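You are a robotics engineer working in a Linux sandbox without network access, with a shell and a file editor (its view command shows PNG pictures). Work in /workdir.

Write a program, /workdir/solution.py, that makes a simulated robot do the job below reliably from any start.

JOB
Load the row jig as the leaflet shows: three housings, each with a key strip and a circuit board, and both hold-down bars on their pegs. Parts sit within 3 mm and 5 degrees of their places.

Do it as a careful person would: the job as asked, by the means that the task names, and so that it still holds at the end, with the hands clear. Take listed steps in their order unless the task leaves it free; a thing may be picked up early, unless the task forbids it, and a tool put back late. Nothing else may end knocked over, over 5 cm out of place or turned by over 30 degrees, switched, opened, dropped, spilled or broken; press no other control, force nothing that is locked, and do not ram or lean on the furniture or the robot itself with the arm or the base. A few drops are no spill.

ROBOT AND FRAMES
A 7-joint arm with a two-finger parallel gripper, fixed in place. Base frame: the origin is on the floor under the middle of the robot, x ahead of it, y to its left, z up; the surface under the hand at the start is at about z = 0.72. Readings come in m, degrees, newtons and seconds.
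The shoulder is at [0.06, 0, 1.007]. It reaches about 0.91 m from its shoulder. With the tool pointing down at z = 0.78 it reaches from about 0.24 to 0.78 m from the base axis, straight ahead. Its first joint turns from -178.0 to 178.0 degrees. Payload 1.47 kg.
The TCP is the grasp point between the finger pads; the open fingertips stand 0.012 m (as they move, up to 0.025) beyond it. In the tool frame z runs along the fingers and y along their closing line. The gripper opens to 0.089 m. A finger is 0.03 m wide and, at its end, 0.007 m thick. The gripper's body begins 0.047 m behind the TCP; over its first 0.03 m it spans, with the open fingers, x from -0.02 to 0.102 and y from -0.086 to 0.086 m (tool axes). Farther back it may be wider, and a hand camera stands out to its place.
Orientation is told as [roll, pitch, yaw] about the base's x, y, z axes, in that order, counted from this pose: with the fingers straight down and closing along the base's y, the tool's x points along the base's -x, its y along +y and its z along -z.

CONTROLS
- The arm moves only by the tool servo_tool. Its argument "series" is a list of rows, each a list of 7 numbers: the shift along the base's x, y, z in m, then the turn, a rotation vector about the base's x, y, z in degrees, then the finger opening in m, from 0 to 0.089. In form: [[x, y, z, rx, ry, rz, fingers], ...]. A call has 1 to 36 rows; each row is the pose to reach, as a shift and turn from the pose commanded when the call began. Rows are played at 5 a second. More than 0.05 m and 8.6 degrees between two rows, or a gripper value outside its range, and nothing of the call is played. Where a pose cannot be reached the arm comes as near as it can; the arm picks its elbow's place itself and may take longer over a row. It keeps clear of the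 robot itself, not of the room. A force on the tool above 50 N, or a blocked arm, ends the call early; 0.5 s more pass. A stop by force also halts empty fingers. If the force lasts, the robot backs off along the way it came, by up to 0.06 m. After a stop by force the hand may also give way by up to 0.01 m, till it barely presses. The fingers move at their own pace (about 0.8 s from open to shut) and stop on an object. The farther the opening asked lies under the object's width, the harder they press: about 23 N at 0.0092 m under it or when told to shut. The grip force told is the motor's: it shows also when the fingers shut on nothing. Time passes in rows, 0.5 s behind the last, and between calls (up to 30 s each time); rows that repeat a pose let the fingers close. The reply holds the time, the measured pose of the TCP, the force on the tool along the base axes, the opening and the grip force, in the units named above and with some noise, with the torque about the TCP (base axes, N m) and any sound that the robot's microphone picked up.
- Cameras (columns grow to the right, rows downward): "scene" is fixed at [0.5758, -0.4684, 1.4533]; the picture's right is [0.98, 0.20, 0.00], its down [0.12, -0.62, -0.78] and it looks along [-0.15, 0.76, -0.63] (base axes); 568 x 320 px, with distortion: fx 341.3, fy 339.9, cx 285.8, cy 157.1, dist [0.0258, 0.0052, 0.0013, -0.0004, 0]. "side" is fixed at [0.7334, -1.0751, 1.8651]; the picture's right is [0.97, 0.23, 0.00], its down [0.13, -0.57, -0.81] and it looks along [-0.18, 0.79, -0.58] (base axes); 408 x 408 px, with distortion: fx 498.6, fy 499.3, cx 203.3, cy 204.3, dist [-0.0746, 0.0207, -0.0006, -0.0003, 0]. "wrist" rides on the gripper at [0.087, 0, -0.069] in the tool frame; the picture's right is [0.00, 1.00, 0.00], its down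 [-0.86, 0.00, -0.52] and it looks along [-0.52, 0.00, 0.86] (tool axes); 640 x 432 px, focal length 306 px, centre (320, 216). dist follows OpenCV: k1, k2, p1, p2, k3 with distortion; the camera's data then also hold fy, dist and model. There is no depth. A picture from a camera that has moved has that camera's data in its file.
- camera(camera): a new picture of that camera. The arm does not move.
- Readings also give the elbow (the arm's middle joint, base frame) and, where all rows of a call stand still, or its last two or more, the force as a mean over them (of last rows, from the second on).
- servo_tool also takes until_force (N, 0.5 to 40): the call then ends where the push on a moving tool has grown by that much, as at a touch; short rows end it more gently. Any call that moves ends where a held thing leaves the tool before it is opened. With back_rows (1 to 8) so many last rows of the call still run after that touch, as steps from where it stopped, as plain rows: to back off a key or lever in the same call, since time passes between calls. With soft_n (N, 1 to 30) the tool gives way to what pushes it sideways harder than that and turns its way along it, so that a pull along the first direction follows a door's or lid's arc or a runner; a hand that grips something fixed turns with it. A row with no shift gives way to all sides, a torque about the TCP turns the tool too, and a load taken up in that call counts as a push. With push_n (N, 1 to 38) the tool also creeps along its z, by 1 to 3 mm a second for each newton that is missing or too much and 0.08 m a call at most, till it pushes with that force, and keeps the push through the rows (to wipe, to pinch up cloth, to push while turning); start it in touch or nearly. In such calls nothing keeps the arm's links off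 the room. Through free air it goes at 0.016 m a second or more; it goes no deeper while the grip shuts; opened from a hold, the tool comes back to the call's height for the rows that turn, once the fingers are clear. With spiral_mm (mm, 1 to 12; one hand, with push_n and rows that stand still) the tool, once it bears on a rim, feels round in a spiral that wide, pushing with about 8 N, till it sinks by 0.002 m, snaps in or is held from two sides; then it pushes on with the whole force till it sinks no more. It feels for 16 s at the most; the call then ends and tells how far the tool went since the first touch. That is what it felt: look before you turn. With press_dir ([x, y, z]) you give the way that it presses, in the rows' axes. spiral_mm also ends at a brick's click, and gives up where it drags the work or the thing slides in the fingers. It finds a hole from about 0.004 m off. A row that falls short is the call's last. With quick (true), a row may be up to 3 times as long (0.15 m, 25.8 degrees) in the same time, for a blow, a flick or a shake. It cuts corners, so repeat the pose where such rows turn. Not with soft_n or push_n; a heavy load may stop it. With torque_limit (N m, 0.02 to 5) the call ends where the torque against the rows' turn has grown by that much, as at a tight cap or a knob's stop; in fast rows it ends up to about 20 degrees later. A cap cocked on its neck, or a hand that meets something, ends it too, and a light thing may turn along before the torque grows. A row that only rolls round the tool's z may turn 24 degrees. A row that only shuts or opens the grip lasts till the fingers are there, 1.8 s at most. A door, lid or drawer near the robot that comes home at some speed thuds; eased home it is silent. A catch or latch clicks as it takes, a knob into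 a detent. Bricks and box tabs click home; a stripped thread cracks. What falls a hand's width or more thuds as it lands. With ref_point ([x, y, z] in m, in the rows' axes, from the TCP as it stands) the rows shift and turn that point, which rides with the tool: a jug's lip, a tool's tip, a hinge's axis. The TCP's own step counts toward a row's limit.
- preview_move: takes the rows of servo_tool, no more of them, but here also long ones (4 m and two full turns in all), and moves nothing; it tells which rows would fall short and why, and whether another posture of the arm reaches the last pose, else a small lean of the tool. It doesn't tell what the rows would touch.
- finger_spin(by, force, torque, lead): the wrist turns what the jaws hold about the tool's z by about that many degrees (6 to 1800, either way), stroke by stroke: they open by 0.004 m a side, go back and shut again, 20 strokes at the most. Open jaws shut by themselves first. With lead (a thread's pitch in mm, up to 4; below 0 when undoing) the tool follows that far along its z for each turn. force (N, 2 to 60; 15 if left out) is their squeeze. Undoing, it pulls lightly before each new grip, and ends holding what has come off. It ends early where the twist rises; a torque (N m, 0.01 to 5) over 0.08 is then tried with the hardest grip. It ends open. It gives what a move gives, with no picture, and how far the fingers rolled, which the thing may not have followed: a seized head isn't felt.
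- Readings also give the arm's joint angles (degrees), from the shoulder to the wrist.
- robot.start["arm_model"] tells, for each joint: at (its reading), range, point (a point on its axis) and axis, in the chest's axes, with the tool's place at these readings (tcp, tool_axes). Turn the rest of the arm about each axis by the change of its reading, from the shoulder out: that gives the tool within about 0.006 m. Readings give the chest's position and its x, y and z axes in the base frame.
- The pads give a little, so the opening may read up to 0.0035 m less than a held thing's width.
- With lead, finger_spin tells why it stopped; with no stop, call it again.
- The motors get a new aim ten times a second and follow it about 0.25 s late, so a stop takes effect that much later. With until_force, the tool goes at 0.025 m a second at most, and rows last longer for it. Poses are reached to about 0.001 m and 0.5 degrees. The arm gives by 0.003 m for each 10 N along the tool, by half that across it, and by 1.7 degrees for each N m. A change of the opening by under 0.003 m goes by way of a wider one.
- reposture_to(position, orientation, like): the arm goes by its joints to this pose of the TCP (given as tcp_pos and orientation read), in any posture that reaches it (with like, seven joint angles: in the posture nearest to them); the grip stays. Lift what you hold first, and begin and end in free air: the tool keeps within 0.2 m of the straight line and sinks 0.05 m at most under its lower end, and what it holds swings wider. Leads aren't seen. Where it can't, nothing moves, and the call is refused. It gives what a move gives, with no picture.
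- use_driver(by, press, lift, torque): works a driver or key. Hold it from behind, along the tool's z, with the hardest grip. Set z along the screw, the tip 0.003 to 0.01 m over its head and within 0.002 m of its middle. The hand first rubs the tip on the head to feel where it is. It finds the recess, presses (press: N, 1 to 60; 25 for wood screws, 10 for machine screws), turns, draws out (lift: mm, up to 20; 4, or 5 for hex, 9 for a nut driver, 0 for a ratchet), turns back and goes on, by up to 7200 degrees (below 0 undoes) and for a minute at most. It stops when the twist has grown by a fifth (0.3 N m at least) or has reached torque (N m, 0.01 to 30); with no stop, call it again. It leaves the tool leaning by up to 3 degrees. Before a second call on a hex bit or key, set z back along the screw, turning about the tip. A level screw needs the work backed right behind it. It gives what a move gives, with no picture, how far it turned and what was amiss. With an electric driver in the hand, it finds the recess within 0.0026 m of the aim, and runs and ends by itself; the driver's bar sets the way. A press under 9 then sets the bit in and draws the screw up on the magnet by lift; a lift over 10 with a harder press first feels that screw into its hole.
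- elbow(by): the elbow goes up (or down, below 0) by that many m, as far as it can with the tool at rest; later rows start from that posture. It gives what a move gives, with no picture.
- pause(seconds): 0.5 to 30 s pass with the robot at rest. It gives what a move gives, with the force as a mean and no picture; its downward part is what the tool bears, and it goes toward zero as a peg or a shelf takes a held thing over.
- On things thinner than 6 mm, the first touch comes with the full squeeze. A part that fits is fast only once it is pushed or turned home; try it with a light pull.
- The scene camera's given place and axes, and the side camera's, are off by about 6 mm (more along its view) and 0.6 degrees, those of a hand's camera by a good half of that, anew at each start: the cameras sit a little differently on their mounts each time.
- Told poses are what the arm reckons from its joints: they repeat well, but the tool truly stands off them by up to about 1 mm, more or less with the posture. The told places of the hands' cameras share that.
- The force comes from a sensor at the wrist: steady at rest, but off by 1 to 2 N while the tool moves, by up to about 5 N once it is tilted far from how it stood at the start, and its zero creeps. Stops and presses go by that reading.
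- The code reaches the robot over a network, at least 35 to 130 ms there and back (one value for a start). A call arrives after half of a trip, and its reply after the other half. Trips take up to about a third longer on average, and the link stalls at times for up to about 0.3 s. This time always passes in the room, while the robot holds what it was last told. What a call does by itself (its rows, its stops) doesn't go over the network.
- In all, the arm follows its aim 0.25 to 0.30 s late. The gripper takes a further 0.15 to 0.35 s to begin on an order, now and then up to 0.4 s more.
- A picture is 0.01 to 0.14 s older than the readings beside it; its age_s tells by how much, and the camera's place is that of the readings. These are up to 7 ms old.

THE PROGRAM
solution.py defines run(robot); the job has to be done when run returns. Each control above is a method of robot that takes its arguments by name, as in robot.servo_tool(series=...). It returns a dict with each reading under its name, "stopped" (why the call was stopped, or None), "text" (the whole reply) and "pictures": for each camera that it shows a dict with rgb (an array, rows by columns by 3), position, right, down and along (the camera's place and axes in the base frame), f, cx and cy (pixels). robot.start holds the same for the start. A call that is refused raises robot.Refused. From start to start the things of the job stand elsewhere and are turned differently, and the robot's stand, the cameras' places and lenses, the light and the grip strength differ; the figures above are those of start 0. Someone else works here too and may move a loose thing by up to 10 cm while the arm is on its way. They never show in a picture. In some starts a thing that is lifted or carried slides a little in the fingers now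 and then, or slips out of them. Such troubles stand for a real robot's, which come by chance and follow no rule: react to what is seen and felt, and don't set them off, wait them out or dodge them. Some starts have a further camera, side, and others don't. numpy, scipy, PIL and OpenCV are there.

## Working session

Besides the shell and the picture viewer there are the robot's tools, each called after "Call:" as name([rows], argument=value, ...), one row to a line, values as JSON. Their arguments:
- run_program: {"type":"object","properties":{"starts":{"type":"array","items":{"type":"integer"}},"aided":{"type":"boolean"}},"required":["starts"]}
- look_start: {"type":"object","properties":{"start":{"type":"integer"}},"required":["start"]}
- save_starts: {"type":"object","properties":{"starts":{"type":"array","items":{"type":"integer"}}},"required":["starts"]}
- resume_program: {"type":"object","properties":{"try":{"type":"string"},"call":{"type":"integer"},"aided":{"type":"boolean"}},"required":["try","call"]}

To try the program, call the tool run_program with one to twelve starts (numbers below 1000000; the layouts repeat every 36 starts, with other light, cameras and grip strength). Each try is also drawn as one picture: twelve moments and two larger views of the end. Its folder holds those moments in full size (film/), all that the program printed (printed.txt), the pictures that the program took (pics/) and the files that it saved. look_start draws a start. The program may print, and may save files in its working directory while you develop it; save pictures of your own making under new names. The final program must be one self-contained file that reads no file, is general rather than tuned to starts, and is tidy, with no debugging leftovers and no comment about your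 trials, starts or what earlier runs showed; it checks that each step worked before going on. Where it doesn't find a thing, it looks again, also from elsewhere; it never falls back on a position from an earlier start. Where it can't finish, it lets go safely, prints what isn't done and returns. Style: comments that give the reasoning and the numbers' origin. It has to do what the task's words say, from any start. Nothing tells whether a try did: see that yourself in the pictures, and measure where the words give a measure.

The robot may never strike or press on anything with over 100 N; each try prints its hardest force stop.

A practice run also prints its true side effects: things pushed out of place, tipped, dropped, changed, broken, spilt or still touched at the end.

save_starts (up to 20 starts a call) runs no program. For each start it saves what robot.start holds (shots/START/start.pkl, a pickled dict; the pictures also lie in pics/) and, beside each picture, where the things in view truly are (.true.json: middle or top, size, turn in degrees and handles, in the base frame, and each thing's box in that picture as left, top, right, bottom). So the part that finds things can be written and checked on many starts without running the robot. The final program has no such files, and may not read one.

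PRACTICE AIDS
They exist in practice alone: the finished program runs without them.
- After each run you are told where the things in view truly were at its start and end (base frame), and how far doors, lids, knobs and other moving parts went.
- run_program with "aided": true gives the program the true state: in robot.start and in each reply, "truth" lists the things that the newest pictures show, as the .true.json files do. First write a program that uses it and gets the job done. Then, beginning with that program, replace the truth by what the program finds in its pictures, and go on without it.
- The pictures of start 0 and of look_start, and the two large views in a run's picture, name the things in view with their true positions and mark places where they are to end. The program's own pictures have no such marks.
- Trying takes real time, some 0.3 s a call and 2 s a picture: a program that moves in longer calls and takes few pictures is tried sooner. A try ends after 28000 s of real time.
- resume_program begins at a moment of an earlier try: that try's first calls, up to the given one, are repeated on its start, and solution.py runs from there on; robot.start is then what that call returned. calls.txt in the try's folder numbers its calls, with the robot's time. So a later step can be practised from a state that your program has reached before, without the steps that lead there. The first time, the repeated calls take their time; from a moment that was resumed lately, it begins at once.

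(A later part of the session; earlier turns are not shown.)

```bash
cd /workdir && sed -n 1,420p solution.py
```

```text
"""Loads the row jig: three housings, a key strip and a circuit board in each, then both hold-down bars.

There is no depth camera, so every thing is found and measured by laying a model of its edges onto pictures
from the hand camera. The models' dimensions are measured off the jig and the parts themselves; where these
stand is always taken from the pictures. A part is measured where it lies, again in the fingers together with
its place, and once more after it is let go. Only then does the next step begin; a part that was moved, slid,
fell or did not seat is looked for and taken anew.

Lengths are in m and angles in radians, except in the tables, which say so.
"""
import copy
from collections import namedtuple
from itertools import product

import cv2
import numpy as np
from scipy.spatial.transform import Rotation

MM = 0.001
DEG = np.pi / 180
BENCH = 0.72            # height of the work surface, from the robot's data


# ---------------------------------------------------------------- poses (4 x 4)

def pose(xyz=(0, 0, 0), turn=(0, 0, 0)):
    """A pose from a place and a rotation vector."""
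    T = np.eye(4)
    T[:3, :3] = Rotation.from_rotvec(turn).as_matrix()
    T[:3, 3] = xyz
    return T


def flat(x, y, z, yaw=0.0):
    return pose((x, y, z), (0, 0, yaw))


def mm(x, y, z):
    return pose((x * MM, y * MM, z * MM))


inv = np.linalg.inv


def apply(T, points):
    return np.asarray(points, float) @ T[:3, :3].T + T[:3, 3]


def turn_of(T):
    return Rotation.from_matrix(T[:3, :3]).as_rotvec()


def yaw_of(T):
    return np.arctan2(T[1, 0], T[0, 0])


def roll_of(T):
    return np.arctan2(T[2, 1], T[2, 2])


def rolled(T, angle):
    """Strips and bars roll about their long axis, which lies 5 mm over their origin."""
    return T @ mm(0, 0, 5) @ pose(turn=(angle, 0, 0)) @ mm(0, 0, -5)


def tilt_of(T):
    return np.arccos(np.clip(T[2, 2], -1, 1))


def wrap(angle):
    return (angle + np.pi) % (2 * np.pi) - np.pi


def apart(A, B):
    """Distance and angle between two poses."""
    D = inv(A) @ B
    return np.linalg.norm(D[:3, 3]), np.linalg.norm(turn_of(D))


# ---------------------------------------------------------------- the hand

# The tool with its fingers straight down, as the robot counts orientations.
DOWN = pose(turn=(0, np.pi, 0))
# The wrist camera (right, down, along) in the tool frame, as the robot tells it.
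MOUNT = np.array([[0, -0.8560, -0.5169, 0.0866],
                  [1, 0, 0, 0],
                  [0, -0.5169, 0.8560, -0.0694],
                  [0, 0, 0, 1]])


def tip_length(opening):
    """How far the fingertips stand beyond the TCP. They swing on 55 mm links,
    which gives the stated 12 mm when open and 25 mm when nearly shut."""
    return np.sqrt(0.055 ** 2 - (opening / 2 - 0.009) ** 2) - 0.030


def finger_boxes(opening):
    """What the fingers and their links hide, in the tool frame, with a margin."""
    w, tip = opening / 2 / MM, tip_length(opening) / MM
    side = [(-17, 17, w - 0.7, w + 8.5, tip - 60, tip + 1), (-17, 17, w, w + 14, tip - 60, tip - 14),
            (-20, 20, w, w + 26, tip - 70, tip - 38), (-20, 20, min(w, 20), 80, -70, tip - 50)]
    other = [(x0, x1, -y1, -y0, z0, z1) for x0, x1, y0, y1, z0, z1 in side]
    return np.array(side + other) * MM


def hidden(points, eye, boxes):
    """Which points have one of the boxes (x0, x1, y0, y1, z0, z1) between them and the eye."""
    if not len(boxes):
        return np.zeros(len(points), bool)
    ray = (eye - points)[:, None] + 1e-12
    a = (boxes[:, 0::2] - points[:, None]) / ray
    b = (boxes[:, 1::2] - points[:, None]) / ray
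    enter, leave = np.minimum(a, b).max(2), np.maximum(a, b).min(2)
    return ((enter < leave) & (leave > 0) & (enter < 1)).any(1)


# ---------------------------------------------------------------- pictures

class View:
    """A picture with its camera's pose. For the wrist camera, `fix` is the error of its mount
    and `gain` undoes its colour cast."""

    def __init__(self, picture, opening=None, fix=np.eye(4), gain=(1, 1, 1)):
        self.rgb = np.float32(np.asarray(picture['rgb']) * gain)
        self.told = np.eye(4)
        axes = np.array([picture['right'], picture['down'], picture['along']]).T
        self.told[:3, :3] = Rotation.from_matrix(axes).as_matrix()
        self.told[:3, 3] = picture['position']
        self.camera = self.told @ fix
        self.focal = np.array([picture['f'], picture.get('fy', picture['f'])])
        # The told centre counts from the picture's corner, arrays from the first pixel's middle.
        self.centre = np.array([picture['cx'], picture['cy']]) - 0.5
        self.dist = picture.get('dist')
        self.tool = self.told @ inv(MOUNT)
        self.blockers = [] if opening is None else [(self.tool, finger_boxes(opening))]
        self.layers = {}

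    def project(self, points, camera=None):
        q = apply(inv(self.camera if camera is None else camera), points)
        xy = q[..., :2] / np.maximum(q[..., 2:], 0.005)
        if self.dist is not None:
            k1, k2, p1, p2, k3 = self.dist
            x, y = xy[..., 0], xy[..., 1]
            r2 = np.minimum(x * x + y * y, 1.5)
            radial = 1 + r2 * (k1 + r2 * (k2 + r2 * k3))
            xy = np.stack([x * radial + 2 * p1 * x * y + p2 * (r2 + 2 * x * x),
                           y * radial + 2 * p2 * x * y + p1 * (r2 + 2 * y * y)], -1)
        return xy * self.focal + self.centre

    def shows(self, points, border=4):
        """Which points lie in the picture and not behind the hand or what it holds."""
        uv = self.project(points)
        size = np.array(self.rgb.shape[1::-1])
        seen = ((uv > border) & (uv < size - 1 - border)).all(1)
        for frame, boxes in self.blockers:
            back = inv(frame)
            seen[seen] = ~hidden(apply(back, points[seen]), apply(back, self.camera[:3, 3]), boxes)
        return seen

    def layer(self, name):
        """One number per pixel in which a kind of edge stands out."""
        if name not in self.layers:
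            r, g, b = np.moveaxis(cv2.GaussianBlur(self.rgb, (0, 0), 0.7), 2, 0)
            total = r + g + b + 40
            self.layers[name] = {
                'light': lambda: 12 * np.sqrt(total / 3),       # the root lifts the black housings
                'green': lambda: 300 * (g - (r + b) / 2) / total,
                'red': lambda: r - (g + b) / 2,
                'blue': lambda: b - r,
                # The strips are dark, and bluish without the bench's green; the tint is faint, so it is smoothed.
                'violet': lambda: cv2.GaussianBlur(
                    3 * np.clip(b - g - 1.5 * np.abs(g - r), -5, np.float32(20) * (total < 420)), (0, 0), 1),
            }[name]()
        return self.layers[name]


def sample(image, uv):
    uv = np.asarray(uv, np.float32)
    return cv2.remap(image, uv[..., 0], uv[..., 1], cv2.INTER_LINEAR, borderMode=cv2.BORDER_REPLICATE)


# ---------------------------------------------------------------- edge models

ROUGH, FINE = 1, 2      # an edge serves to find a thing from afar, to measure it closely, or both


class Shape:
    """A thing as points on its visible edges, and boxes that it fills; given in mm.

    Each edge point knows its outward direction, the layer in which it shows, and whether that
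    layer is higher (+1) or lower (-1) inside, or either (0). `skirt` is the height of a wall
    under the edge that looks like the top: seen from outside, the wall's foot is the outline.
    """

    def __init__(self):
        self.rows = []
        self.boxes = np.zeros((0, 6))
        self.colour = None
        self.sides = [(np.eye(4), self)]

    def other_side(self, *turns):
        """A new shape for what this one shows when it lies on another side: the side on which z points up
        in a frame that is turned by one of these (yaw, roll), in degrees."""
        side = Shape()
        self.sides += [(flat(0, 0, 0, yaw * DEG) @ pose(turn=(roll * DEG, 0, 0)), side) for yaw, roll in turns]
        return side

    def upper_side(self, T):
        return max(self.sides, key=lambda side: (T @ side[0])[2, 2])

    def add(self, xy, out, z, layer='light', sign=1, skirt=0, use=ROUGH | FINE):
        for p, n in zip(xy, out):
            self.rows.append(((p[0] * MM, p[1] * MM, z * MM), (n[0], n[1], 0), layer, sign, skirt * MM, use))
        self.points, self.out, self.layer, self.sign, self.skirt, self.use = map(np.array, zip(*self.rows))

    def path(self, corners, z, step=5, **look):
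        """Straight edges through corners that are listed counter-clockwise."""
        corners = np.array(corners, float)
        for a, b in zip(corners, corners[1:]):
            length = np.linalg.norm(b - a)
            count = max(1, round(length / step))
            out = (b - a)[::-1] * (1, -1) / length
            self.add([a + (b - a) * (k + 0.5) / count for k in range(count)], [out] * count, z, **look)

    def rectangle(self, x, y, half_x, half_y, z, **look):
        self.path([(x + i * half_x, y + j * half_y) for i, j in ((-1, -1), (1, -1), (1, 1), (-1, 1), (-1, -1))],
                  z, **look)

    def circle(self, x, y, radius, z, count=10, use=FINE, **look):
        angle = (np.arange(count) + 0.5) * 2 * np.pi / count
        out = np.c_[np.cos(angle), np.sin(angle)]
        self.add((x, y) + radius * out, out, z, use=use, **look)

    def paint(self, xs, ys, z, layer, least):
        """Points on its face, where the layer is at least so high: a third of what the part's colour gives."""
        self.colour = np.array(list(product(xs, ys, [z]))) * MM, layer, least

    def solid(self, x, y, half_x, half_y, z0, z1):
        self.boxes = np.vstack([self.boxes, np.array([x - half_x, x + half_x, y - half_y, y + half_y, z0, z1]) * MM])


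def jig_shape():
    """Origin: on the bench under the middle nest; y points away from the label, to the back."""
    s = Shape()
    s.rectangle(0, -0.8, 151.8, 152.8, 10.2, step=10, layer='blue', sign=-1, skirt=10)
    s.rectangle(0, -144.1, 60, 9, 10.8, step=8, use=FINE)         # the label
    s.solid(0, -0.8, 151, 152, 0, 9.7)
    for side in (-1, 1):
        guides = [(side * 137.8, y + 1.2, 5.2, 32) for y in (-88, 0, 88)]
        guides += [(side * 94, y, 22, half) for y, half in ((-127.5, 4.2), (-44, 8.6), (44, 8.6), (127.5, 4.2))]
        for x, y, half_x, half_y in guides:
            s.rectangle(x, y, half_x, half_y, 24.8, step=10, use=FINE)
            s.solid(x, y, half_x - 0.5, half_y - 0.5, 10, 24.3)
            s.solid(x, y, half_x - 3, half_y - 3, 24, 29)           # its tapered top
        for y in (-143.7, 142.1):
            s.circle(side * 93.5, y, 7, 31.2, sign=0)
            s.solid(side * 93.5, y, 4.5, 4.5, 10, 30)
            s.solid(side * 93.5, y, 2, 2, 30, 55)                   # the peg
    return s


def housing_shape():
    """Origin: under the middle; the row of key holes lies toward +y."""
    s = Shape()
    end = [(122, -34.5), (124, -26), (131, -22), (123, -10), (121, 0), (122, 12), (130, 24), (130, 34.5)]
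    s.path(end + [(-x, y) for x, y in end[::-1]] + end[:1], 20, step=10, sign=-1, use=ROUGH)
    for side in (-1, 1):
        s.path([(-115 * side, -32.8 * side), (115 * side, -32.8 * side)], 19.7, step=10, sign=-1, use=FINE)
        for x, y in ((23.2, 28.3), (23.2, 13.8), (69, 21.8)):       # the bosses that bear the board
            s.circle(side * x, y, 2.55, 14.4)
        s.solid(0, side * 33.6, 125, 0.5, 0, 19)
        s.solid(side * 124, 0, 0.5, 33, 0, 17)
    for x, y in ((-35.7, -12.6), (37.2, -12.6)):
        s.circle(x, y, 2.55, 14.4)
    for x, y, z in ((-109.7, 27.7, 27.3), (-79.8, 27.8, 29.3), (79.1, 25.9, 29.6), (118.2, 26.4, 22.6),
                    (107.4, -16.6, 28.5), (-107.9, -13.6, 30.1), (-56.7, -13.6, 30.4)):      # tall posts
        s.circle(x, y, 2.85, z)
        s.solid(x, y, 1.9, 1.9, 9, z - 0.5)
    s.path([(35, 8.4), (-35, 8.4)], 12.1, use=FINE)                 # the display's frame
    s.solid(0, 0, 120, 32, 0, 3)
    return s


def strip_shape():
    """Origin: level with the tips of the keys, which point down."""
    s = Shape()
    s.rectangle(0, 0, 65.6, 8, 8.7, layer='violet', use=ROUGH)
    for side in (-1, 1):
        for a, b in ((-63, -28), (-18, 18), (28, 63)):              # the edge between the notches
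            s.path([(side * a, -side * 8), (side * b, -side * 8)], 8.7, sign=0, skirt=2, use=FINE)
        s.path([(side * 65.6, -side * 6), (side * 65.6, side * 6)], 8.7, step=3, sign=0, skirt=2, use=FINE)
    for x in (-56.1, -33.45, -11.4, 11.4, 33.45, 56.1):
        s.circle(x, 0, 6.15, 8.8, count=12, sign=-1)                # the hollow behind a key
    s.paint((-45, -22, 0, 22, 45), (-2, 0, 2), 8.7, 'violet', 9)
    s.solid(0, 0, 64, 6.5, 6.5, 8.2)
    s.solid(0, 0, 60, 3, 0, 6.5)
    return s


def board_shape():
    """Origin: in the top face; the wings lie toward +y, the connectors toward +x."""
    s = Shape()
    for line in ([(70, 29.05), (-70, 29.05)], [(-40, -29.05), (44, -29.05)], [(73.5, 11), (73.5, 27)],
                 [(-73.5, 27), (-73.5, 11)], [(-71, 9.1), (-53, 9.1)], [(58, 9.1), (71, 9.1)],
                 [(-48.5, 5), (-48.5, -21)]):
        s.path(line, 0, layer='green')
    s.rectangle(-2.2, -1, 25.2, 5.95, 0.3, layer='green', sign=-1)   # the label
    for side in (-1, 1):
        s.circle(side * 69.15, 20.3, 1.5, 0, count=6, layer='green', sign=-1)
    s.rectangle(49.4, -11.5, 3.5, 6.3, 6.8, layer='red', use=FINE)  # the red connector
    s.paint(range(-40, 41, 10), (-18, 15, 24), 0, 'green', 12)
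    s.solid(49.5, -3, 2.7, 14.5, 0.3, 6.2)
    s.solid(0, 0, 47, 28, -1.5, -0.3)
    s.solid(0, 0, 20, 10, -4, -1.5)
    s.solid(0, 19, 72, 9, -1.5, -0.3)
    return s


def bar_shape():
    """Origin: under the knob; x along the bar."""
    s = Shape()
    under, tipped = s.other_side((0, 180)), s.other_side((0, 90), (180, 90))
    for side in (-1, 1):
        for face, z in ((s, 10), (under, 0)):
            for a, b in ((-150, -14), (14, 150)):
                face.path([(side * a, -side * 7.9), (side * b, -side * 7.9)], z, step=8, layer='red')
            face.path([(side * 151.8, -side * 6), (side * 151.8, side * 6)], z, step=3, layer='red')
            face.circle(side * 143, 0, 3.4, z, layer='red', sign=-1)
        tipped.path([(-150 * side, 5 - 5 * side), (150 * side, 5 - 5 * side)], 7.9, step=12, layer='red')
        tipped.path([(151.8 * side, 5 - 4 * side), (151.8 * side, 5 + 4 * side)], 7.9, step=1.5, layer='red')
        # Only the knob, or its absence, tells which way up the bar is; so these edges get many points.
        tipped.path([(8.9 * side, 17), (8.9 * side, 28)], 0, step=0.7, sign=0, use=FINE)
        under.path([(-14 * side, -7.9 * side), (14 * side, -7.9 * side)], 0, step=0.7, layer='red', use=FINE)
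    s.circle(0, 0, 8.9, 29.8, count=16, sign=0)
    s.paint(range(-135, 136, 10), [0], 5, 'red', 40)                # on its axis, to serve for every side
    s.solid(0, 0, 7, 7, 11, 29)
    s.solid(0, 0, 151, 7, 0, 9.5)
    return s


# ---------------------------------------------------------------- finding and measuring

def match_edges(shape, T, view, span, use):
    """Looks across each visible edge point, `span` pixels either way, for the picture's edge.
    Gives the points, their normals in the picture, the edges found and how clear these are."""
    eye = apply(inv(T), view.camera[:3, 3])
    points = shape.points.copy()
    points[:, 2] -= shape.skirt * (((eye - points) * shape.out).sum(1) > 0)
    seen = (shape.use & use > 0) & view.shows(apply(T, points)) & ~hidden(points, eye, shape.boxes)
    points, out, layer, sign = points[seen], shape.out[seen], shape.layer[seen], shape.sign[seen, None]
    uv = view.project(apply(T, points))
    along = view.project(apply(T, points + np.cross((0, 0, 0.1 * MM), out))) - uv
    along /= np.linalg.norm(along, axis=1, keepdims=True) + 1e-12
    normal = along[:, ::-1] * (1, -1)
    normal *= np.sign(((view.project(apply(T, points + 0.1 * MM * out)) - uv) * normal).sum(1, keepdims=True))
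    steps = np.arange(-np.ceil(span) - 1.5, np.ceil(span) + 1.6, 0.5)
    profile = np.zeros((len(points), len(steps)))
    for name in set(layer):
        mine = layer == name
        line = uv[mine, None] + normal[mine, None] * steps[:, None]
        profile[mine] = np.mean([sample(view.layer(name), line + k * along[mine, None]) for k in (-1.2, 0, 1.2)], 0)
    fall = (profile[:, :-4] - profile[:, 4:]) / 2
    fall = np.where(sign == 0, np.abs(fall), fall * sign)
    left, mid, right, steps = fall[:, :-2], fall[:, 1:-1], fall[:, 2:], steps[3:-3]
    # Of several edges a strong and near one wins; the root keeps a far, glaring one from winning.
    merit = np.sqrt(np.maximum(mid, 0)) * ((mid >= left) & (mid > right)) * np.exp(-0.7 * (steps / span) ** 2)
    rows, best = np.arange(len(points)), merit.argmax(1)
    a, b, c = left[rows, best], mid[rows, best], right[rows, best]
    offset = steps[best] + 0.25 * np.clip((a - c) / np.minimum(a - 2 * b + c, -1e-6), -1, 1)
    # Grain gives slopes of about 1 a pixel; from 4 on an edge counts fully.
    clear = np.clip((b - 1.0) / 3.0, 0, 1) * (merit[rows, best] > 0)
    return points, normal, uv + normal * offset[:, None], clear, sign[:, 0]


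# score: the share of the visible edge points that lie on an edge; seen: how many of all are visible
Fit = namedtuple('Fit', 'pose score seen')

# How far a pose may be from its guess (one sigma): shifts along and turns about the thing's own axes.
LYING = np.array([10 * MM, 10 * MM, 0.5 * MM, 0.2 * DEG, 0.2 * DEG, 5 * DEG])
LOOSE = np.array([10 * MM, 10 * MM, 5 * MM, 5 * DEG, 5 * DEG, 5 * DEG])
# The stated error of the hand camera's mount, which is largest along its view.
MOUNT_SLACK = np.array([3 * MM, 3 * MM, 8 * MM, 0.4 * DEG, 0.4 * DEG, 0.4 * DEG])


def fit(shape, guess, views, slack=LYING, spans=((6, ROUGH), (3, ROUGH), (3, FINE), (2, FINE), (1.5, FINE)),
        mount=False):
    """Moves the shape from the guess until its edges lie on those in the pictures, searching in ever
    narrower spans. With `mount` the views' common mounting error is fitted too, and set in them."""
    slack = np.r_[slack, MOUNT_SLACK] if mount else slack
    slack = np.r_[slack, 0.4]       # blur lets bright things look larger, by a fraction of a pixel
    x = np.zeros(len(slack))        # in sigmas

    def state(x):
        d = x * slack
        return guess @ pose(d[:3], d[3:6]), [v.told @ pose(d[6:9], d[9:12]) if mount else v.camera for v in views]

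    def misses(x):
        T, cameras = state(x)
        return np.concatenate([
            ((view.project(apply(T, points), camera) - found) * normal).sum(1) + x[-1] * slack[-1] * sign
            for view, camera, (points, normal, found, _, sign) in zip(views, cameras, matches)])

    for span, use in spans:
        matches = [match_edges(shape, state(x)[0], view, span, use) for view in views]
        clear = np.concatenate([m[3] for m in matches])
        if len(clear) < 10:
            return Fit(guess, 0.0, 0.0)
        miss = misses(x)
        slope = np.array([misses(x + 1e-3 * e) - miss for e in np.eye(len(x))]).T / 1e-3
        step = np.zeros(len(x))
        for scale in span * np.array([1, 0.6, 0.4, 0.3, 0.3]):
            # Neighbouring points err alike, so each counts as if it were good to only a pixel.
            weight = clear / (1 + ((miss + slope @ step) / scale) ** 2) ** 2
            step = np.linalg.solve(slope.T * weight @ slope + np.eye(len(x)), -slope.T * weight @ miss - x)
        x = x + step
        T, cameras = state(x)
        for view, camera in zip(views, cameras):
            view.camera = camera
    score = np.mean(np.minimum(2 * clear, 1) * (np.abs(misses(x)) < 1))
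    return Fit(T, float(score), len(clear) / np.count_nonzero(shape.use & use))
```

```bash
cd /workdir && sed -n 420,900p solution.py
```

```text
    return Fit(T, float(score), len(clear) / np.count_nonzero(shape.use & use))


def search(shape, views, frame, half_size, yaws, cell, count):
    """Rough places of a shape that lies level in the plane of `frame`, within `half_size` of its origin.
    The pictures are laid flat at the height of the shape's outline, and the outline is tried at every
    cell and yaw against their edge directions. Gives (score, pose) for the best places."""
    rough = shape.use & ROUGH > 0
    points, out, layers = shape.points[rough], shape.out[rough] * shape.sign[rough, None], shape.layer[rough]
    margin = int(np.linalg.norm(points[:, :2], axis=1).max() / cell) + 2
    nx, ny = (np.array(half_size) / cell).astype(int)
    x, y = np.meshgrid(np.arange(-nx - margin, nx + margin + 1), np.arange(-ny - margin, ny + margin + 1))
    grid = apply(frame, np.stack([x * cell, y * cell, np.full(x.shape, np.median(points[:, 2]))], -1))
    fields, total = {name: np.zeros((2,) + x.shape, np.float32) for name in set(layers)}, 1e-4
    for view in views:
        coarse = grid[::4, ::4]
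        seen = view.shows(coarse.reshape(-1, 3)).reshape(coarse.shape[:2]).astype(np.uint8)
        seen = cv2.erode(np.kron(seen, np.ones((4, 4), np.uint8))[:x.shape[0], :x.shape[1]], np.ones((5, 5)))
        ray = view.camera[:3, 3] - grid
        weight = seen * (ray[..., 2] / np.linalg.norm(ray, axis=2)) ** 4    # steep views distort least
        total = total + weight
        for name, field in fields.items():
            image = cv2.GaussianBlur(sample(view.layer(name), view.project(grid)), (0, 0), 0.8)
            rise = np.array(np.gradient(image)[::-1])
            field -= weight * rise / (np.hypot(*rise) + 4)                  # direction counts, not contrast
    fields = {name: [cv2.GaussianBlur((f / total).astype(np.float32), (0, 0), 0.8) for f in field]
              for name, field in fields.items()}
    best = np.full((2 * ny + 1, 2 * nx + 1), -1e9, np.float32)
    best_yaw = np.zeros(best.shape)
    for yaw in yaws:
        turn = flat(0, 0, 0, yaw)
        score = np.zeros_like(best)
        cells = np.rint(apply(turn, points) / cell).astype(int) + margin
        for (i, j, _), n, name in zip(cells, apply(turn, out), layers):
            for axis in (0, 1):
                score = cv2.scaleAdd(fields[name][axis][j:j + 2 * ny + 1, i:i + 2 * nx + 1], n[axis], score)
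        best_yaw[score > best] = yaw
        best = np.maximum(best, score)
    found = []
    for _ in range(count):
        j, i = np.unravel_index(best.argmax(), best.shape)
        T = flat((i - nx) * cell, (j - ny) * cell, 0, best_yaw[j, i])
        found.append((best[j, i] / len(points), frame @ T))
        # Another of the same kind can't have its middle inside this one.
        taken = apply(T, cv2.boxPoints(cv2.minAreaRect(np.float32(points[:, :2]))) @ np.eye(2, 3))
        cv2.fillConvexPoly(best, np.int32(taken[:, :2] / cell + (nx, ny)), -1e9)
    return found


def has_colour(shape, T, views):
    """Other things have straight edges too; this asks whether the face between them is the part's."""
    if shape.colour is None:
        return True
    points, layer, least = shape.colour
    points = apply(T, points)
    values = np.concatenate([sample(v.layer(layer), v.project(points)[None])[0][v.shows(points)] for v in views])
    return len(values) > 0 and np.mean(values > least) > 0.4        # glare may whiten the rest


def masked(views, things):
    """The views with these (shape, pose) things standing in the way."""
    views = [copy.copy(view) for view in views]
    for view in views:
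        view.blockers = view.blockers + [(T, shape.boxes) for shape, T in things]
    return views


# The spans, in pixels, for a thing that is known to about 2 mm or to about 8 mm: a pixel is 0.5 to 1 mm of it.
NEAR = ((4, FINE), (3, FINE), (2, FINE), (1.5, FINE))
FAR = ((10, ROUGH), (6, ROUGH), (6, FINE), (4, FINE), (3, FINE), (2, FINE), (1.5, FINE))


def refit(shape, guess, views, slack, good, tries):
    """A fit near the guess; while that scores less than `good`, wider ones from scattered guesses."""
    frame, shape = shape.upper_side(guess)
    guess = guess @ frame
    scatter = np.random.default_rng(0).normal(size=(tries, 6)) * slack * np.linspace(0, 0.7, tries)[:, None]
    best = fit(shape, guess, views, slack, NEAR)
    for k, d in enumerate(scatter):
        if best.score >= good:
            break
        start = (best.pose if k % 2 else guess) @ pose(d[:3], d[3:])
        best = max(best, fit(shape, start, views, slack, FAR), key=lambda f: f.score)
    return best._replace(pose=best.pose @ inv(frame))


# ---------------------------------------------------------------- room to move

def faces(boxes, step):
    """Points on the two z faces of boxes."""
    points = []
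    for x0, x1, y0, y1, z0, z1 in boxes:
        x, y = (np.linspace(a, b, int((b - a) / step) + 2) for a, b in ((x0, x1), (y0, y1)))
        points.append(np.stack(np.meshgrid(x, y, (z0, z1)), -1).reshape(-1, 3))
    return np.vstack(points)


def finger_points(opening):
    """The fingers' ends and the steps by which they thicken, in the tool frame."""
    w, tip = opening / 2 / MM, tip_length(opening) / MM
    return np.array([(x, side * (w + y), tip - up) for x in np.linspace(-15, 15, 11) for side in (-1, 1)
                     for y, up in ((0, 0), (3.5, 0), (7, 0), (10, 14), (13, 16), (19, 38), (25, 38))]) * MM


# The lower face of the gripper's body and camera, from the robot's data.
BODY = np.array([(x, y, -47) for x in np.linspace(-20, 102, 13) for y in np.linspace(-86, 86, 18)]) * MM


class Relief:
    """How high the known things stand over the bench, on a 1 mm grid round the jig."""

    HALF = np.array([800, 400])

    def __init__(self, jig, things, margin=1):
        self.back = inv(jig)
        self.height = np.zeros(2 * self.HALF + 1, np.float32)
        for shape, T in things:
            points = apply(self.back @ T, faces(shape.boxes, 1.5 * MM))
            np.maximum.at(self.height, self.cells(points), np.float32(points[:, 2]))
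        self.height = cv2.dilate(self.height, np.ones((2 * margin + 1,) * 2))

    def cells(self, points):
        return tuple(np.clip(np.rint(points[:, :2] / MM).astype(int) + self.HALF, 0, 2 * self.HALF).T)

    def depth(self, T, points):
        """By how much a body at T, given by points on it, has to rise to be clear."""
        points = apply(self.back @ T, points)
        return (self.height[self.cells(points)] - points[:, 2]).max()


# ---------------------------------------------------------------- the arm

OPEN = 0.089
SHOULDER = np.array([0.06, 0, 1.007])       # both from the robot's data
REACH = 0.992                   # the greatest stretch at which the arm is still trusted to get there
ABOVE_ALL = BENCH + 0.12        # the TCP's height at which the fingers pass over a bar on top of the pegs


def azimuth(T):
    return np.arctan2(T[1, 3] - SHOULDER[1], T[0, 3] - SHOULDER[0])


def stretch(T):
    """How far the wrist is from the shoulder, as a share of the straight arm's 0.649 m.
    By the arm's model the wrist lies 0.247 m behind the TCP and 0.076 m beside the tool's axis."""
    flange = T[:3, 3] - 0.247 * T[:3, 2] - SHOULDER
    along = flange @ T[:3, 2]
    return np.hypot(along, np.linalg.norm(flange - along * T[:3, 2]) - 0.076) / 0.649


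def roll_joint(T):
    """The last joint's angle for a tool that points down, with the elbow upright."""
    return wrap(azimuth(T) - yaw_of(T))


def raised(T, by):
    return flat(0, 0, by) @ T


def leg(A, B, step):
    """Poses along the straight way from A to B, at most `step` and 8 degrees apart (a row may turn by 8.6)."""
    shift, turn = B[:3, 3] - A[:3, 3], turn_of(B @ inv(A))
    count = int(max(np.linalg.norm(shift) / step, np.linalg.norm(turn) / (8 * DEG))) + 1
    return [pose(A[:3, 3] + share * shift, share * turn) @ pose(turn=turn_of(A))
            for share in np.arange(1, count + 1) / count]


def halfway(A, B):
    """The middle between two tool poses, turning the way on which the last joint stays in its range."""
    turn = wrap(azimuth(B) - azimuth(A)) - (roll_joint(B) - roll_joint(A))
    return pose((A[:3, 3] + B[:3, 3]) / 2, (0, 0, turn / 2)) @ pose(turn=turn_of(A))


def eye_pose(point, heading, height, slant):
    """The tool pose at which the camera sees the point from `height` away, leaning by `slant`
    toward `heading`. The tool's x points that way too; at a slant of 31 degrees the tool is upright."""
    camera = (flat(*point, heading) @ pose(turn=(0, slant, 0)) @ flat(0, 0, height, -np.pi / 2)
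              @ pose(turn=(np.pi, 0, 0)))
    return camera @ inv(MOUNT)


class Arm:
    """Moves the tool to poses in the base frame, and keeps the newest readings."""

    def __init__(self, robot):
        self.robot = robot
        self.grip = OPEN
        self.fix, self.gain = np.eye(4), np.ones(3)
        self.note(robot.start)

    def note(self, reply):
        self.tool = pose(reply['tcp_pos'], Rotation.from_euler('xyz', reply['orientation'], True).as_rotvec()) @ DOWN
        self.earlier = self.tool
        self.opening = reply['opening']
        self.joints = np.array(reply['joint angles'])
        self.stopped = reply['stopped']

    def move(self, *targets, grip=None, step=0.04, hold=2, **options):
        """Goes along straight legs, `step` a row, and tells whether it got there.
        Rows count from the measured pose, so a lag of the joints behind their aim cancels."""
        self.grip = self.grip if grip is None else float(np.clip(grip, 0, OPEN))
        path = [self.tool]
        for target in targets:
            path += leg(path[-1], target, step)
        while len(path) > 1:
            start, part, path = path[0], path[1:34], path[33:]      # a call takes 36 rows, with those that hold
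            part += [part[-1]] * (hold if len(path) < 2 else 0)
            rows = [[*(T[:3, 3] - start[:3, 3]), *(turn_of(T @ inv(start)) / DEG), self.grip] for T in part]
            self.note(self.robot.servo_tool(series=np.array(rows).tolist(), **options))
            if self.stopped:
                # Fingers take about three rows to close on what has slipped out, which is when the arm stops.
                row = np.argmin([np.abs(T - self.tool).max() for T in part])
                self.earlier = part[max(0, row - 3)]
                return False
        return apart(self.tool, targets[-1])[0] < 5 * MM

    def settle(self, T, points, within):
        """Nudges the tool until these points of it are within so much, sideways, of where T has them.
        Each move misses by a few tenths of a millimetre of its own, so only a share of the miss is made up."""
        for _ in range(10):
            if np.linalg.norm((apply(self.tool, points) - apply(T, points))[:, :2], axis=1).max() < within:
                break
            miss = inv(self.tool) @ T
            self.move(self.tool @ pose(0.7 * miss[:3, 3], 0.7 * turn_of(miss)))

    def fingers(self, opening):
        self.move(self.tool, grip=opening, hold=0)

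    def swing(self, T):
        """Goes through free air by the joints, into the posture with the elbow upright."""
        like = [azimuth(T) / DEG, 0, 0, 110, 0, 70, roll_joint(T) / DEG]
        orientation = Rotation.from_matrix((T @ inv(DOWN))[:3, :3]).as_euler('xyz', True)
        self.note(self.robot.reposture_to(position=T[:3, 3].tolist(), orientation=orientation.tolist(),
                                          like=np.array(like).tolist()))
        self.note(self.robot.pause(seconds=0.5))

    def travel(self, T, grip=OPEN):
        """Takes the empty hand up, across above everything on the bench, and down to T."""
        start, end = (raised(P, max(0, ABOVE_ALL - P[2, 3])) for P in (self.tool, T))
        if start[2, 3] > self.tool[2, 3] + 0.02:
            self.move(start, hold=0)
        if abs(self.joints[2]) > 30:        # the elbow has wandered off to one side
            self.note(self.robot.elbow(by=0.2))
        upright = abs(self.joints[2]) < 55 and abs(self.joints[6] * DEG - roll_joint(self.tool)) < 90 * DEG
        if upright and self.move(halfway(start, end), end, T, grip=grip):
            return True
        # The arm has wound itself up. A swing may stray and sink, so it is made above the leaflet's stand.
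        start, end = (raised(P, max(0, BENCH + 0.33 - P[2, 3])) for P in (self.tool, end))
        self.move(start, grip=grip, hold=0)
        try:
            self.swing(end)
        except self.robot.Refused:
            return self.move(halfway(start, end), end, T)
        return self.move(T)

    def look(self):
        return View(self.robot.camera(camera='wrist')['pictures']['wrist'], self.opening, self.fix, self.gain)


# ---------------------------------------------------------------- the parts and their places

# A way to take a part, in its frame and in mm: where the fingertips go, the heading of the tool's x,
# the width between the pads, the gap a side on the way down, by how much the tips may end too high,
# and how much this grip is disliked. A grip with `rolls` is for a part that has rolled over by so many degrees:
# the hand then stays upright, with its tips 5 mm below the given point.
Grip = namedtuple('Grip', 'x y z yaw width gap spare cost rolls', defaults=[None])
SHUT = Grip(*[0] * 8)       # the shut fingertips, to push with

# lies: the usual height of its origin when loose; half: half its length and width; alike: looks the same when turned
# by 180 degrees; sure, good: scores from which a fit is believed, and is not bettered by trying on;
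# entry: from how high above its place it can first touch the jig; off: how far from its place it may be measured
# and still count as seated: the job's 3 mm, less twice the error of measuring; aim: where it is put, from its place;
# rests: the other rolls, in degrees, at which it can come to rest.
Kind = namedtuple('Kind', 'name shape grips lies half alike sure good entry off aim rests',
                  defaults=[2.2 * MM, np.eye(4), ()])

LENGTHWISE = np.pi / 2
JIG = jig_shape()
HOUSING = Kind('housing', housing_shape(),
               # Beyond 55 mm from the middle the fingers would meet the nest's guides.
               [Grip(x, 0, 3, 0, 69.5, 6, 8, abs(x) / 30) for x in (0, -25, 25, -50, 50)],
               lies=0, half=(0.125, 0.034), alike=False, sure=0.55, good=0.7, entry=0.022,
               off=5 * MM)      # its nest leaves it 1.2 mm of play, and outside the nest it lies 15 mm too high
STRIP = Kind('key strip', strip_shape(),
             [Grip(x, 0, 1.5, 0, 16, 4.5, 4.5, abs(x) / 30) for x in (0, -15, 15, -30, 30, -45, 45, -58, 58)]
             + [Grip(x, 0, 5.5, 0, 14, 5, 4, 8 + abs(x) / 30, rolls=(15, 110)) for x in (0, -15, 15, -45, 45)],
             lies=0.011, half=(0.0656, 0.008), alike=True, sure=0.6, good=0.8, entry=0.004, rests=(-55, 55))
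BOARD = Kind('circuit board', board_shape(),
             # By its edges; by the connectors only where the fingers have no room beside it.
             [Grip(x, 0, -7, 0, 59, 4, 3, abs(x) / 10) for x in (0, -12, 12, -25, 25)]
             + [Grip(49.5, -4, 1, LENGTHWISE, 7, 5, 2.5, 6)],
             lies=0.017, half=(0.0735, 0.029), alike=False, sure=0.45, good=0.7, entry=0.008,
             aim=mm(-0.4, 0.3, 0))      # away from the ribs on the housing's front wall and beside its right post
BAR = Kind('hold-down bar', bar_shape(),
           # By the knob; by the bar itself only where the knob can't be had.
           [Grip(0, 0, 11.5, 0, 18, 11, 8, 0)]
           + [Grip(0, 0, z, LENGTHWISE, 18, 8, 3.5, z / 8, rolls=(20, 110)) for z in (28, 35)]
           + [Grip(x, 0, 5, 0, 14, 7, 5, 8, rolls=(15, 180)) for x in (-44, 44)]
           + [Grip(0, 0, 5, 0, 14, 7, 5, 0, rolls=(110, 180))],
           lies=0, half=(0.143, 0.008), alike=True, sure=0.7, good=0.8, entry=0.027, rests=(-90, 90, 180))
KINDS = [HOUSING, STRIP, BOARD, BAR]

# A part's place: in the frame of the jig, or of the housing in the seat `base`.
Seat = namedtuple('Seat', 'name kind base offset')


def leaflet():
    """The places in the leaflet's order: housings, strips, boards, bars.
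    A strip's keys lie in the housing's holes, a board's holes over its bosses, a bar's holes on the pegs."""
    nests = {row: Seat(f'{row} housing', HOUSING, None, mm(0, y, 10.2))
             for row, y in (('front', -88), ('middle', 0), ('back', 88))}
    seats = list(nests.values())
    seats += [Seat(f'{row} key strip', STRIP, nest, mm(0, 21.2, 3.5)) for row, nest in nests.items()]
    seats += [Seat(f'{row} circuit board', BOARD, nest, mm(0, 1.4, 16)) for row, nest in nests.items()]
    return seats + [Seat(f'{side} hold-down bar', BAR, None, mm(x, -0.8, 31.2) @ flat(0, 0, 0, np.pi / 2))
                    for side, x in (('left', -93.5), ('right', 93.5))]


class Part:
    """A part as last seen. It is in `doubt` once something may have moved it, and `passed` from when it
    was seen to sit until the hand touches it again."""

    def __init__(self, kind, T):
        self.kind, self.pose = kind, T
        self.seat = None
        self.doubt = self.passed = False

    def face(self, T):
        """Counts a part that looks the same both ways as pointing the way of T."""
        if self.kind.alike and self.pose[:3, 0] @ T[:3, 0] < 0:
            self.pose = self.pose @ flat(0, 0, 0, np.pi)

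    def is_at(self, T):
        """Whether a part of this kind at T would have to be this very one. Long edges also fit when they are
        shifted along themselves, or along the line of sight."""
        D = inv(rolled(self.pose, -roll_of(self.pose))) @ rolled(T, -roll_of(T))
        along, across, above = np.abs(D[:3, 3])
        return abs(D[1, 0]) < np.sin(12 * DEG) and along < 1.5 * self.kind.half[0] and across < 7 * MM + 0.3 * above

    def corners(self):
        return np.array([(*(np.array(self.kind.half) * signs), 0) for signs in product((-1, 1), repeat=2)])


def hand(grip, flip, pitch, roll, part_roll=0):
    """The tool's pose in the part's frame."""
    turn = flat(0, 0, 0, grip.yaw + flip * np.pi) @ pose(turn=(roll, 0, 0)) @ pose(turn=(0, pitch, 0))
    if grip.rolls:
        tips = pose(turn=(-part_roll, 0, 0)) @ turn @ mm(0, 0, -5)
    else:       # a leaning hand is raised so that its lowest corner keeps the depth
        tips = mm(0, 0, 15 * abs(np.sin(pitch)) + grip.width / 2 * abs(np.sin(roll))) @ turn
    return mm(grip.x, grip.y, grip.z) @ tips @ flat(0, 0, tip_length(grip.width * MM), np.pi) @ DOWN


def least_roll(G):
    """How nearly level a hand that holds a part at G can set it down. By the size of its body and wrist, the hand
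    can lean over the bench by 50 degrees with the camera up, by 25 with the camera down, and hardly sideways."""
    rolls = np.array(sorted(range(-180, 181), key=abs)) * DEG
    x, y, z = G[:3, :3].T @ (0 * rolls, np.sin(rolls), np.cos(rolls))       # the vertical, in the tool's axes
    can = (z < 0) & (x < np.sin(50 * DEG)) & (x > -np.sin(25 * DEG)) & (abs(y) < np.sin(6 * DEG))
    return rolls[can.argmax()]


class Mishap(Exception):
    """A step did not work; the part has to be looked for and taken anew."""


# ---------------------------------------------------------------- the job

# How a part may lie after a fall, and how it may sit in the fingers without and with a slide.
FALLEN = np.array([8 * MM, 8 * MM, 10 * MM, 14 * DEG, 10 * DEG, 5 * DEG])
FIRM = np.array([0.4 * MM, 0.7 * MM, 0.4 * MM, 0.7 * DEG, 0.5 * DEG, 0.7 * DEG])
SLID = np.array([6 * MM, 1 * MM, 5 * MM, 2 * DEG, 6 * DEG, 1 * DEG])
# The arm's own error from one posture to another is up to 1 mm.
KNOWN = np.array([0.6 * MM, 0.6 * MM, 0.4 * MM, 0.1 * DEG, 0.1 * DEG, 0.15 * DEG])
# A fallen part may lie on the bench, on the tray, in a housing or on top of one.
HEIGHTS = np.array([2, 14, 26, 38]) * MM


class Job:
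    def __init__(self, robot):
        self.robot = robot
        self.arm = Arm(robot)
        self.seats = leaflet()
        self.jig = None
        self.parts = []
        self.homes = []         # (kind, pose) where parts lay at first: free places, once these are gone
        self.failed = []        # (grip, tool pose) of the attempts that failed since a part was last taken
        self.held = None        # the pose, in the tool frame, of the part in the fingers
        self.width = 0
        self.touched = False    # whether the hand has been at work since the last look over the whole jig

    def things(self, but=()):
        return [(JIG, self.jig)] + [(p.kind.shape, p.pose) for p in self.parts if p not in but]

    def part_in(self, name):
        return next((p for p in self.parts if p.seat == name), None)

    def next_seat(self):
        return next((seat for seat in self.seats if not self.part_in(seat.name)), None)

    def place_of(self, seat):
        if seat.base is None:
            return self.jig @ seat.offset
        # A housing lies flat on the jig; only its play in the nest is taken from the pictures, at its rim.
        T = inv(self.jig) @ self.part_in(seat.base.name).pose @ mm(0, 0, 20)
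        return self.jig @ flat(T[0, 3], T[1, 3], 10.2 * MM, yaw_of(T)) @ seat.offset

    def sits(self, part, seat):
        """Tilt is judged by the corners' heights, since the roll of a narrow part is hard to see."""
        place = self.place_of(seat)
        off = part.kind.off + 0.6 * MM * part.passed        # the scatter of measuring is no reason to undo good work
        part.face(place)
        miss = inv(place) @ part.pose
        aside = np.hypot(*miss[:2, 3])
        if part.kind is BOARD:      # nor may its play and that of its housing add up to more
            aside = max(aside, np.hypot(*(inv(self.jig @ seat.base.offset @ seat.offset) @ part.pose)[:2, 3]))
        return (aside < off and abs(yaw_of(miss)) < 3.5 * DEG and miss[2, 2] > 0
                and apply(miss, part.corners())[:, 2].max() < off and miss[2, 3] > -off - 1 * MM)

    def covered(self, part):
        """A board hides the strip under it, and much of the housing. But as long as it lies on the housing's
        bosses, 16 mm up, it shows by its own place that the housing sits."""
        board = min((apart(p.pose, part.pose)[0] for p in self.parts if p.kind is BOARD), default=np.inf)
        return part.kind is STRIP and board < 0.05 or part.kind is HOUSING and board < 0.02

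    # ------------------------------------------------------------ looking

    def find_jig(self):
        """Finds the jig, and from five views of it the hand camera's mounting error and colour cast."""
        arm = self.arm
        guesses = [T for name, picture in self.robot.start['pictures'].items() if name != 'wrist'
                   for _, T in search(JIG, [View(picture)], flat(0.2, 0, BENCH), (0.6, 0.8),
                                      np.arange(0, 90, 3) * DEG, 6 * MM, 1)]
        # Failing these, the hand camera goes round the bench within the arm's reach.
        guesses += [flat(0, 0, BENCH, a * DEG) @ flat(0.5, 0, 0) for a in (0, 25, -25, 50, -50, 75, -75)]
        for guess in guesses:
            if not arm.travel(eye_pose(guess[:3, 3], azimuth(guess), 0.34, 12 * DEG)):
                continue
            views = [arm.look()]
            T = search(JIG, views, flat(*guess[:3, 3]), (0.15, 0.15), np.arange(0, 180, 2) * DEG, 3 * MM, 1)[0][1]
            best = max((fit(JIG, T @ flat(0, 0, 0, k * np.pi / 2), views, LOOSE, FAR) for k in range(4)),
                       key=lambda f: f.score)
            if best.score < 0.55:
                continue
            T = flat(*best.pose[:2, 3], BENCH, yaw_of(best.pose))
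            # Opposite views tell the camera's shift from the jig's; two side by side tell its roll from the jig's yaw.
            for turn, along, height, slant in ((0, 0, 0.23, 31), (90, 0.15, 0.28, 8), (90, -0.15, 0.28, 8),
                                               (180, 0, 0.23, 31)):
                arm.travel(eye_pose(apply(T, (along, 0, 0)), yaw_of(T) + turn * DEG, height, slant * DEG))
                views.append(arm.look())
            best = fit(JIG, T, views, LYING, ((12, ROUGH),) + FAR, mount=True)
            if best.score > 0.65:
                self.jig = best.pose
                arm.fix = inv(views[0].told) @ views[0].camera
                plate = apply(self.jig, np.array(list(product(range(-50, 51, 10), range(-50, 101, 10), [10]))) * MM)
                arm.gain = 170 / np.median(sample(views[0].rgb, views[0].project(plate)[None])[0], 0)
                return True
        return False

    def look_at(self, T, height, shifts):
        """Pictures of a place from `height` above, the camera shifted by (along, across) the jig's rows."""
        u, v, _ = (inv(self.jig) @ T)[:3, 3]
        point = self.jig @ flat(u, min(v, 0.09), 0.015)      # no nearer to the leaflet behind the jig
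        # Heading along the rows, the picture's wide side spans the bench; heading outward reaches farthest.
        headings = sorted(yaw_of(self.jig) + np.array([0, np.pi]), key=lambda h: abs(wrap(h - yaw_of(self.arm.tool))))
        options = [[flat(*self.jig[:3, :2] @ shift) @ eye_pose(point[:3, 3], heading, height, slant * DEG)
                    for shift in shifts]
                   for heading in headings + [azimuth(point)] for slant in (10, 20, 0, 30, -15)]
        # The first option that neither folds nor stretches the arm, and keeps its last joint within 125 degrees.
        poses = min(options, key=lambda poses: sum(
            max(0, abs(stretch(P) - 0.65) - 0.3) + max(0, abs(roll_joint(P)) - 2.2) for P in poses))
        views = []
        for P in poses:
            self.arm.travel(P)
            views.append(self.arm.look())
        # Where the jig is in sight, it shows by how much the arm is off in this posture.
        seen = fit(JIG, self.jig, masked(views, self.things()[1:]), 2 * KNOWN, NEAR)
        if seen.score > 0.6 and seen.seen > 0.3 * len(views):
            for view in views:
                view.camera = self.jig @ inv(seen.pose) @ view.camera
        return views
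```

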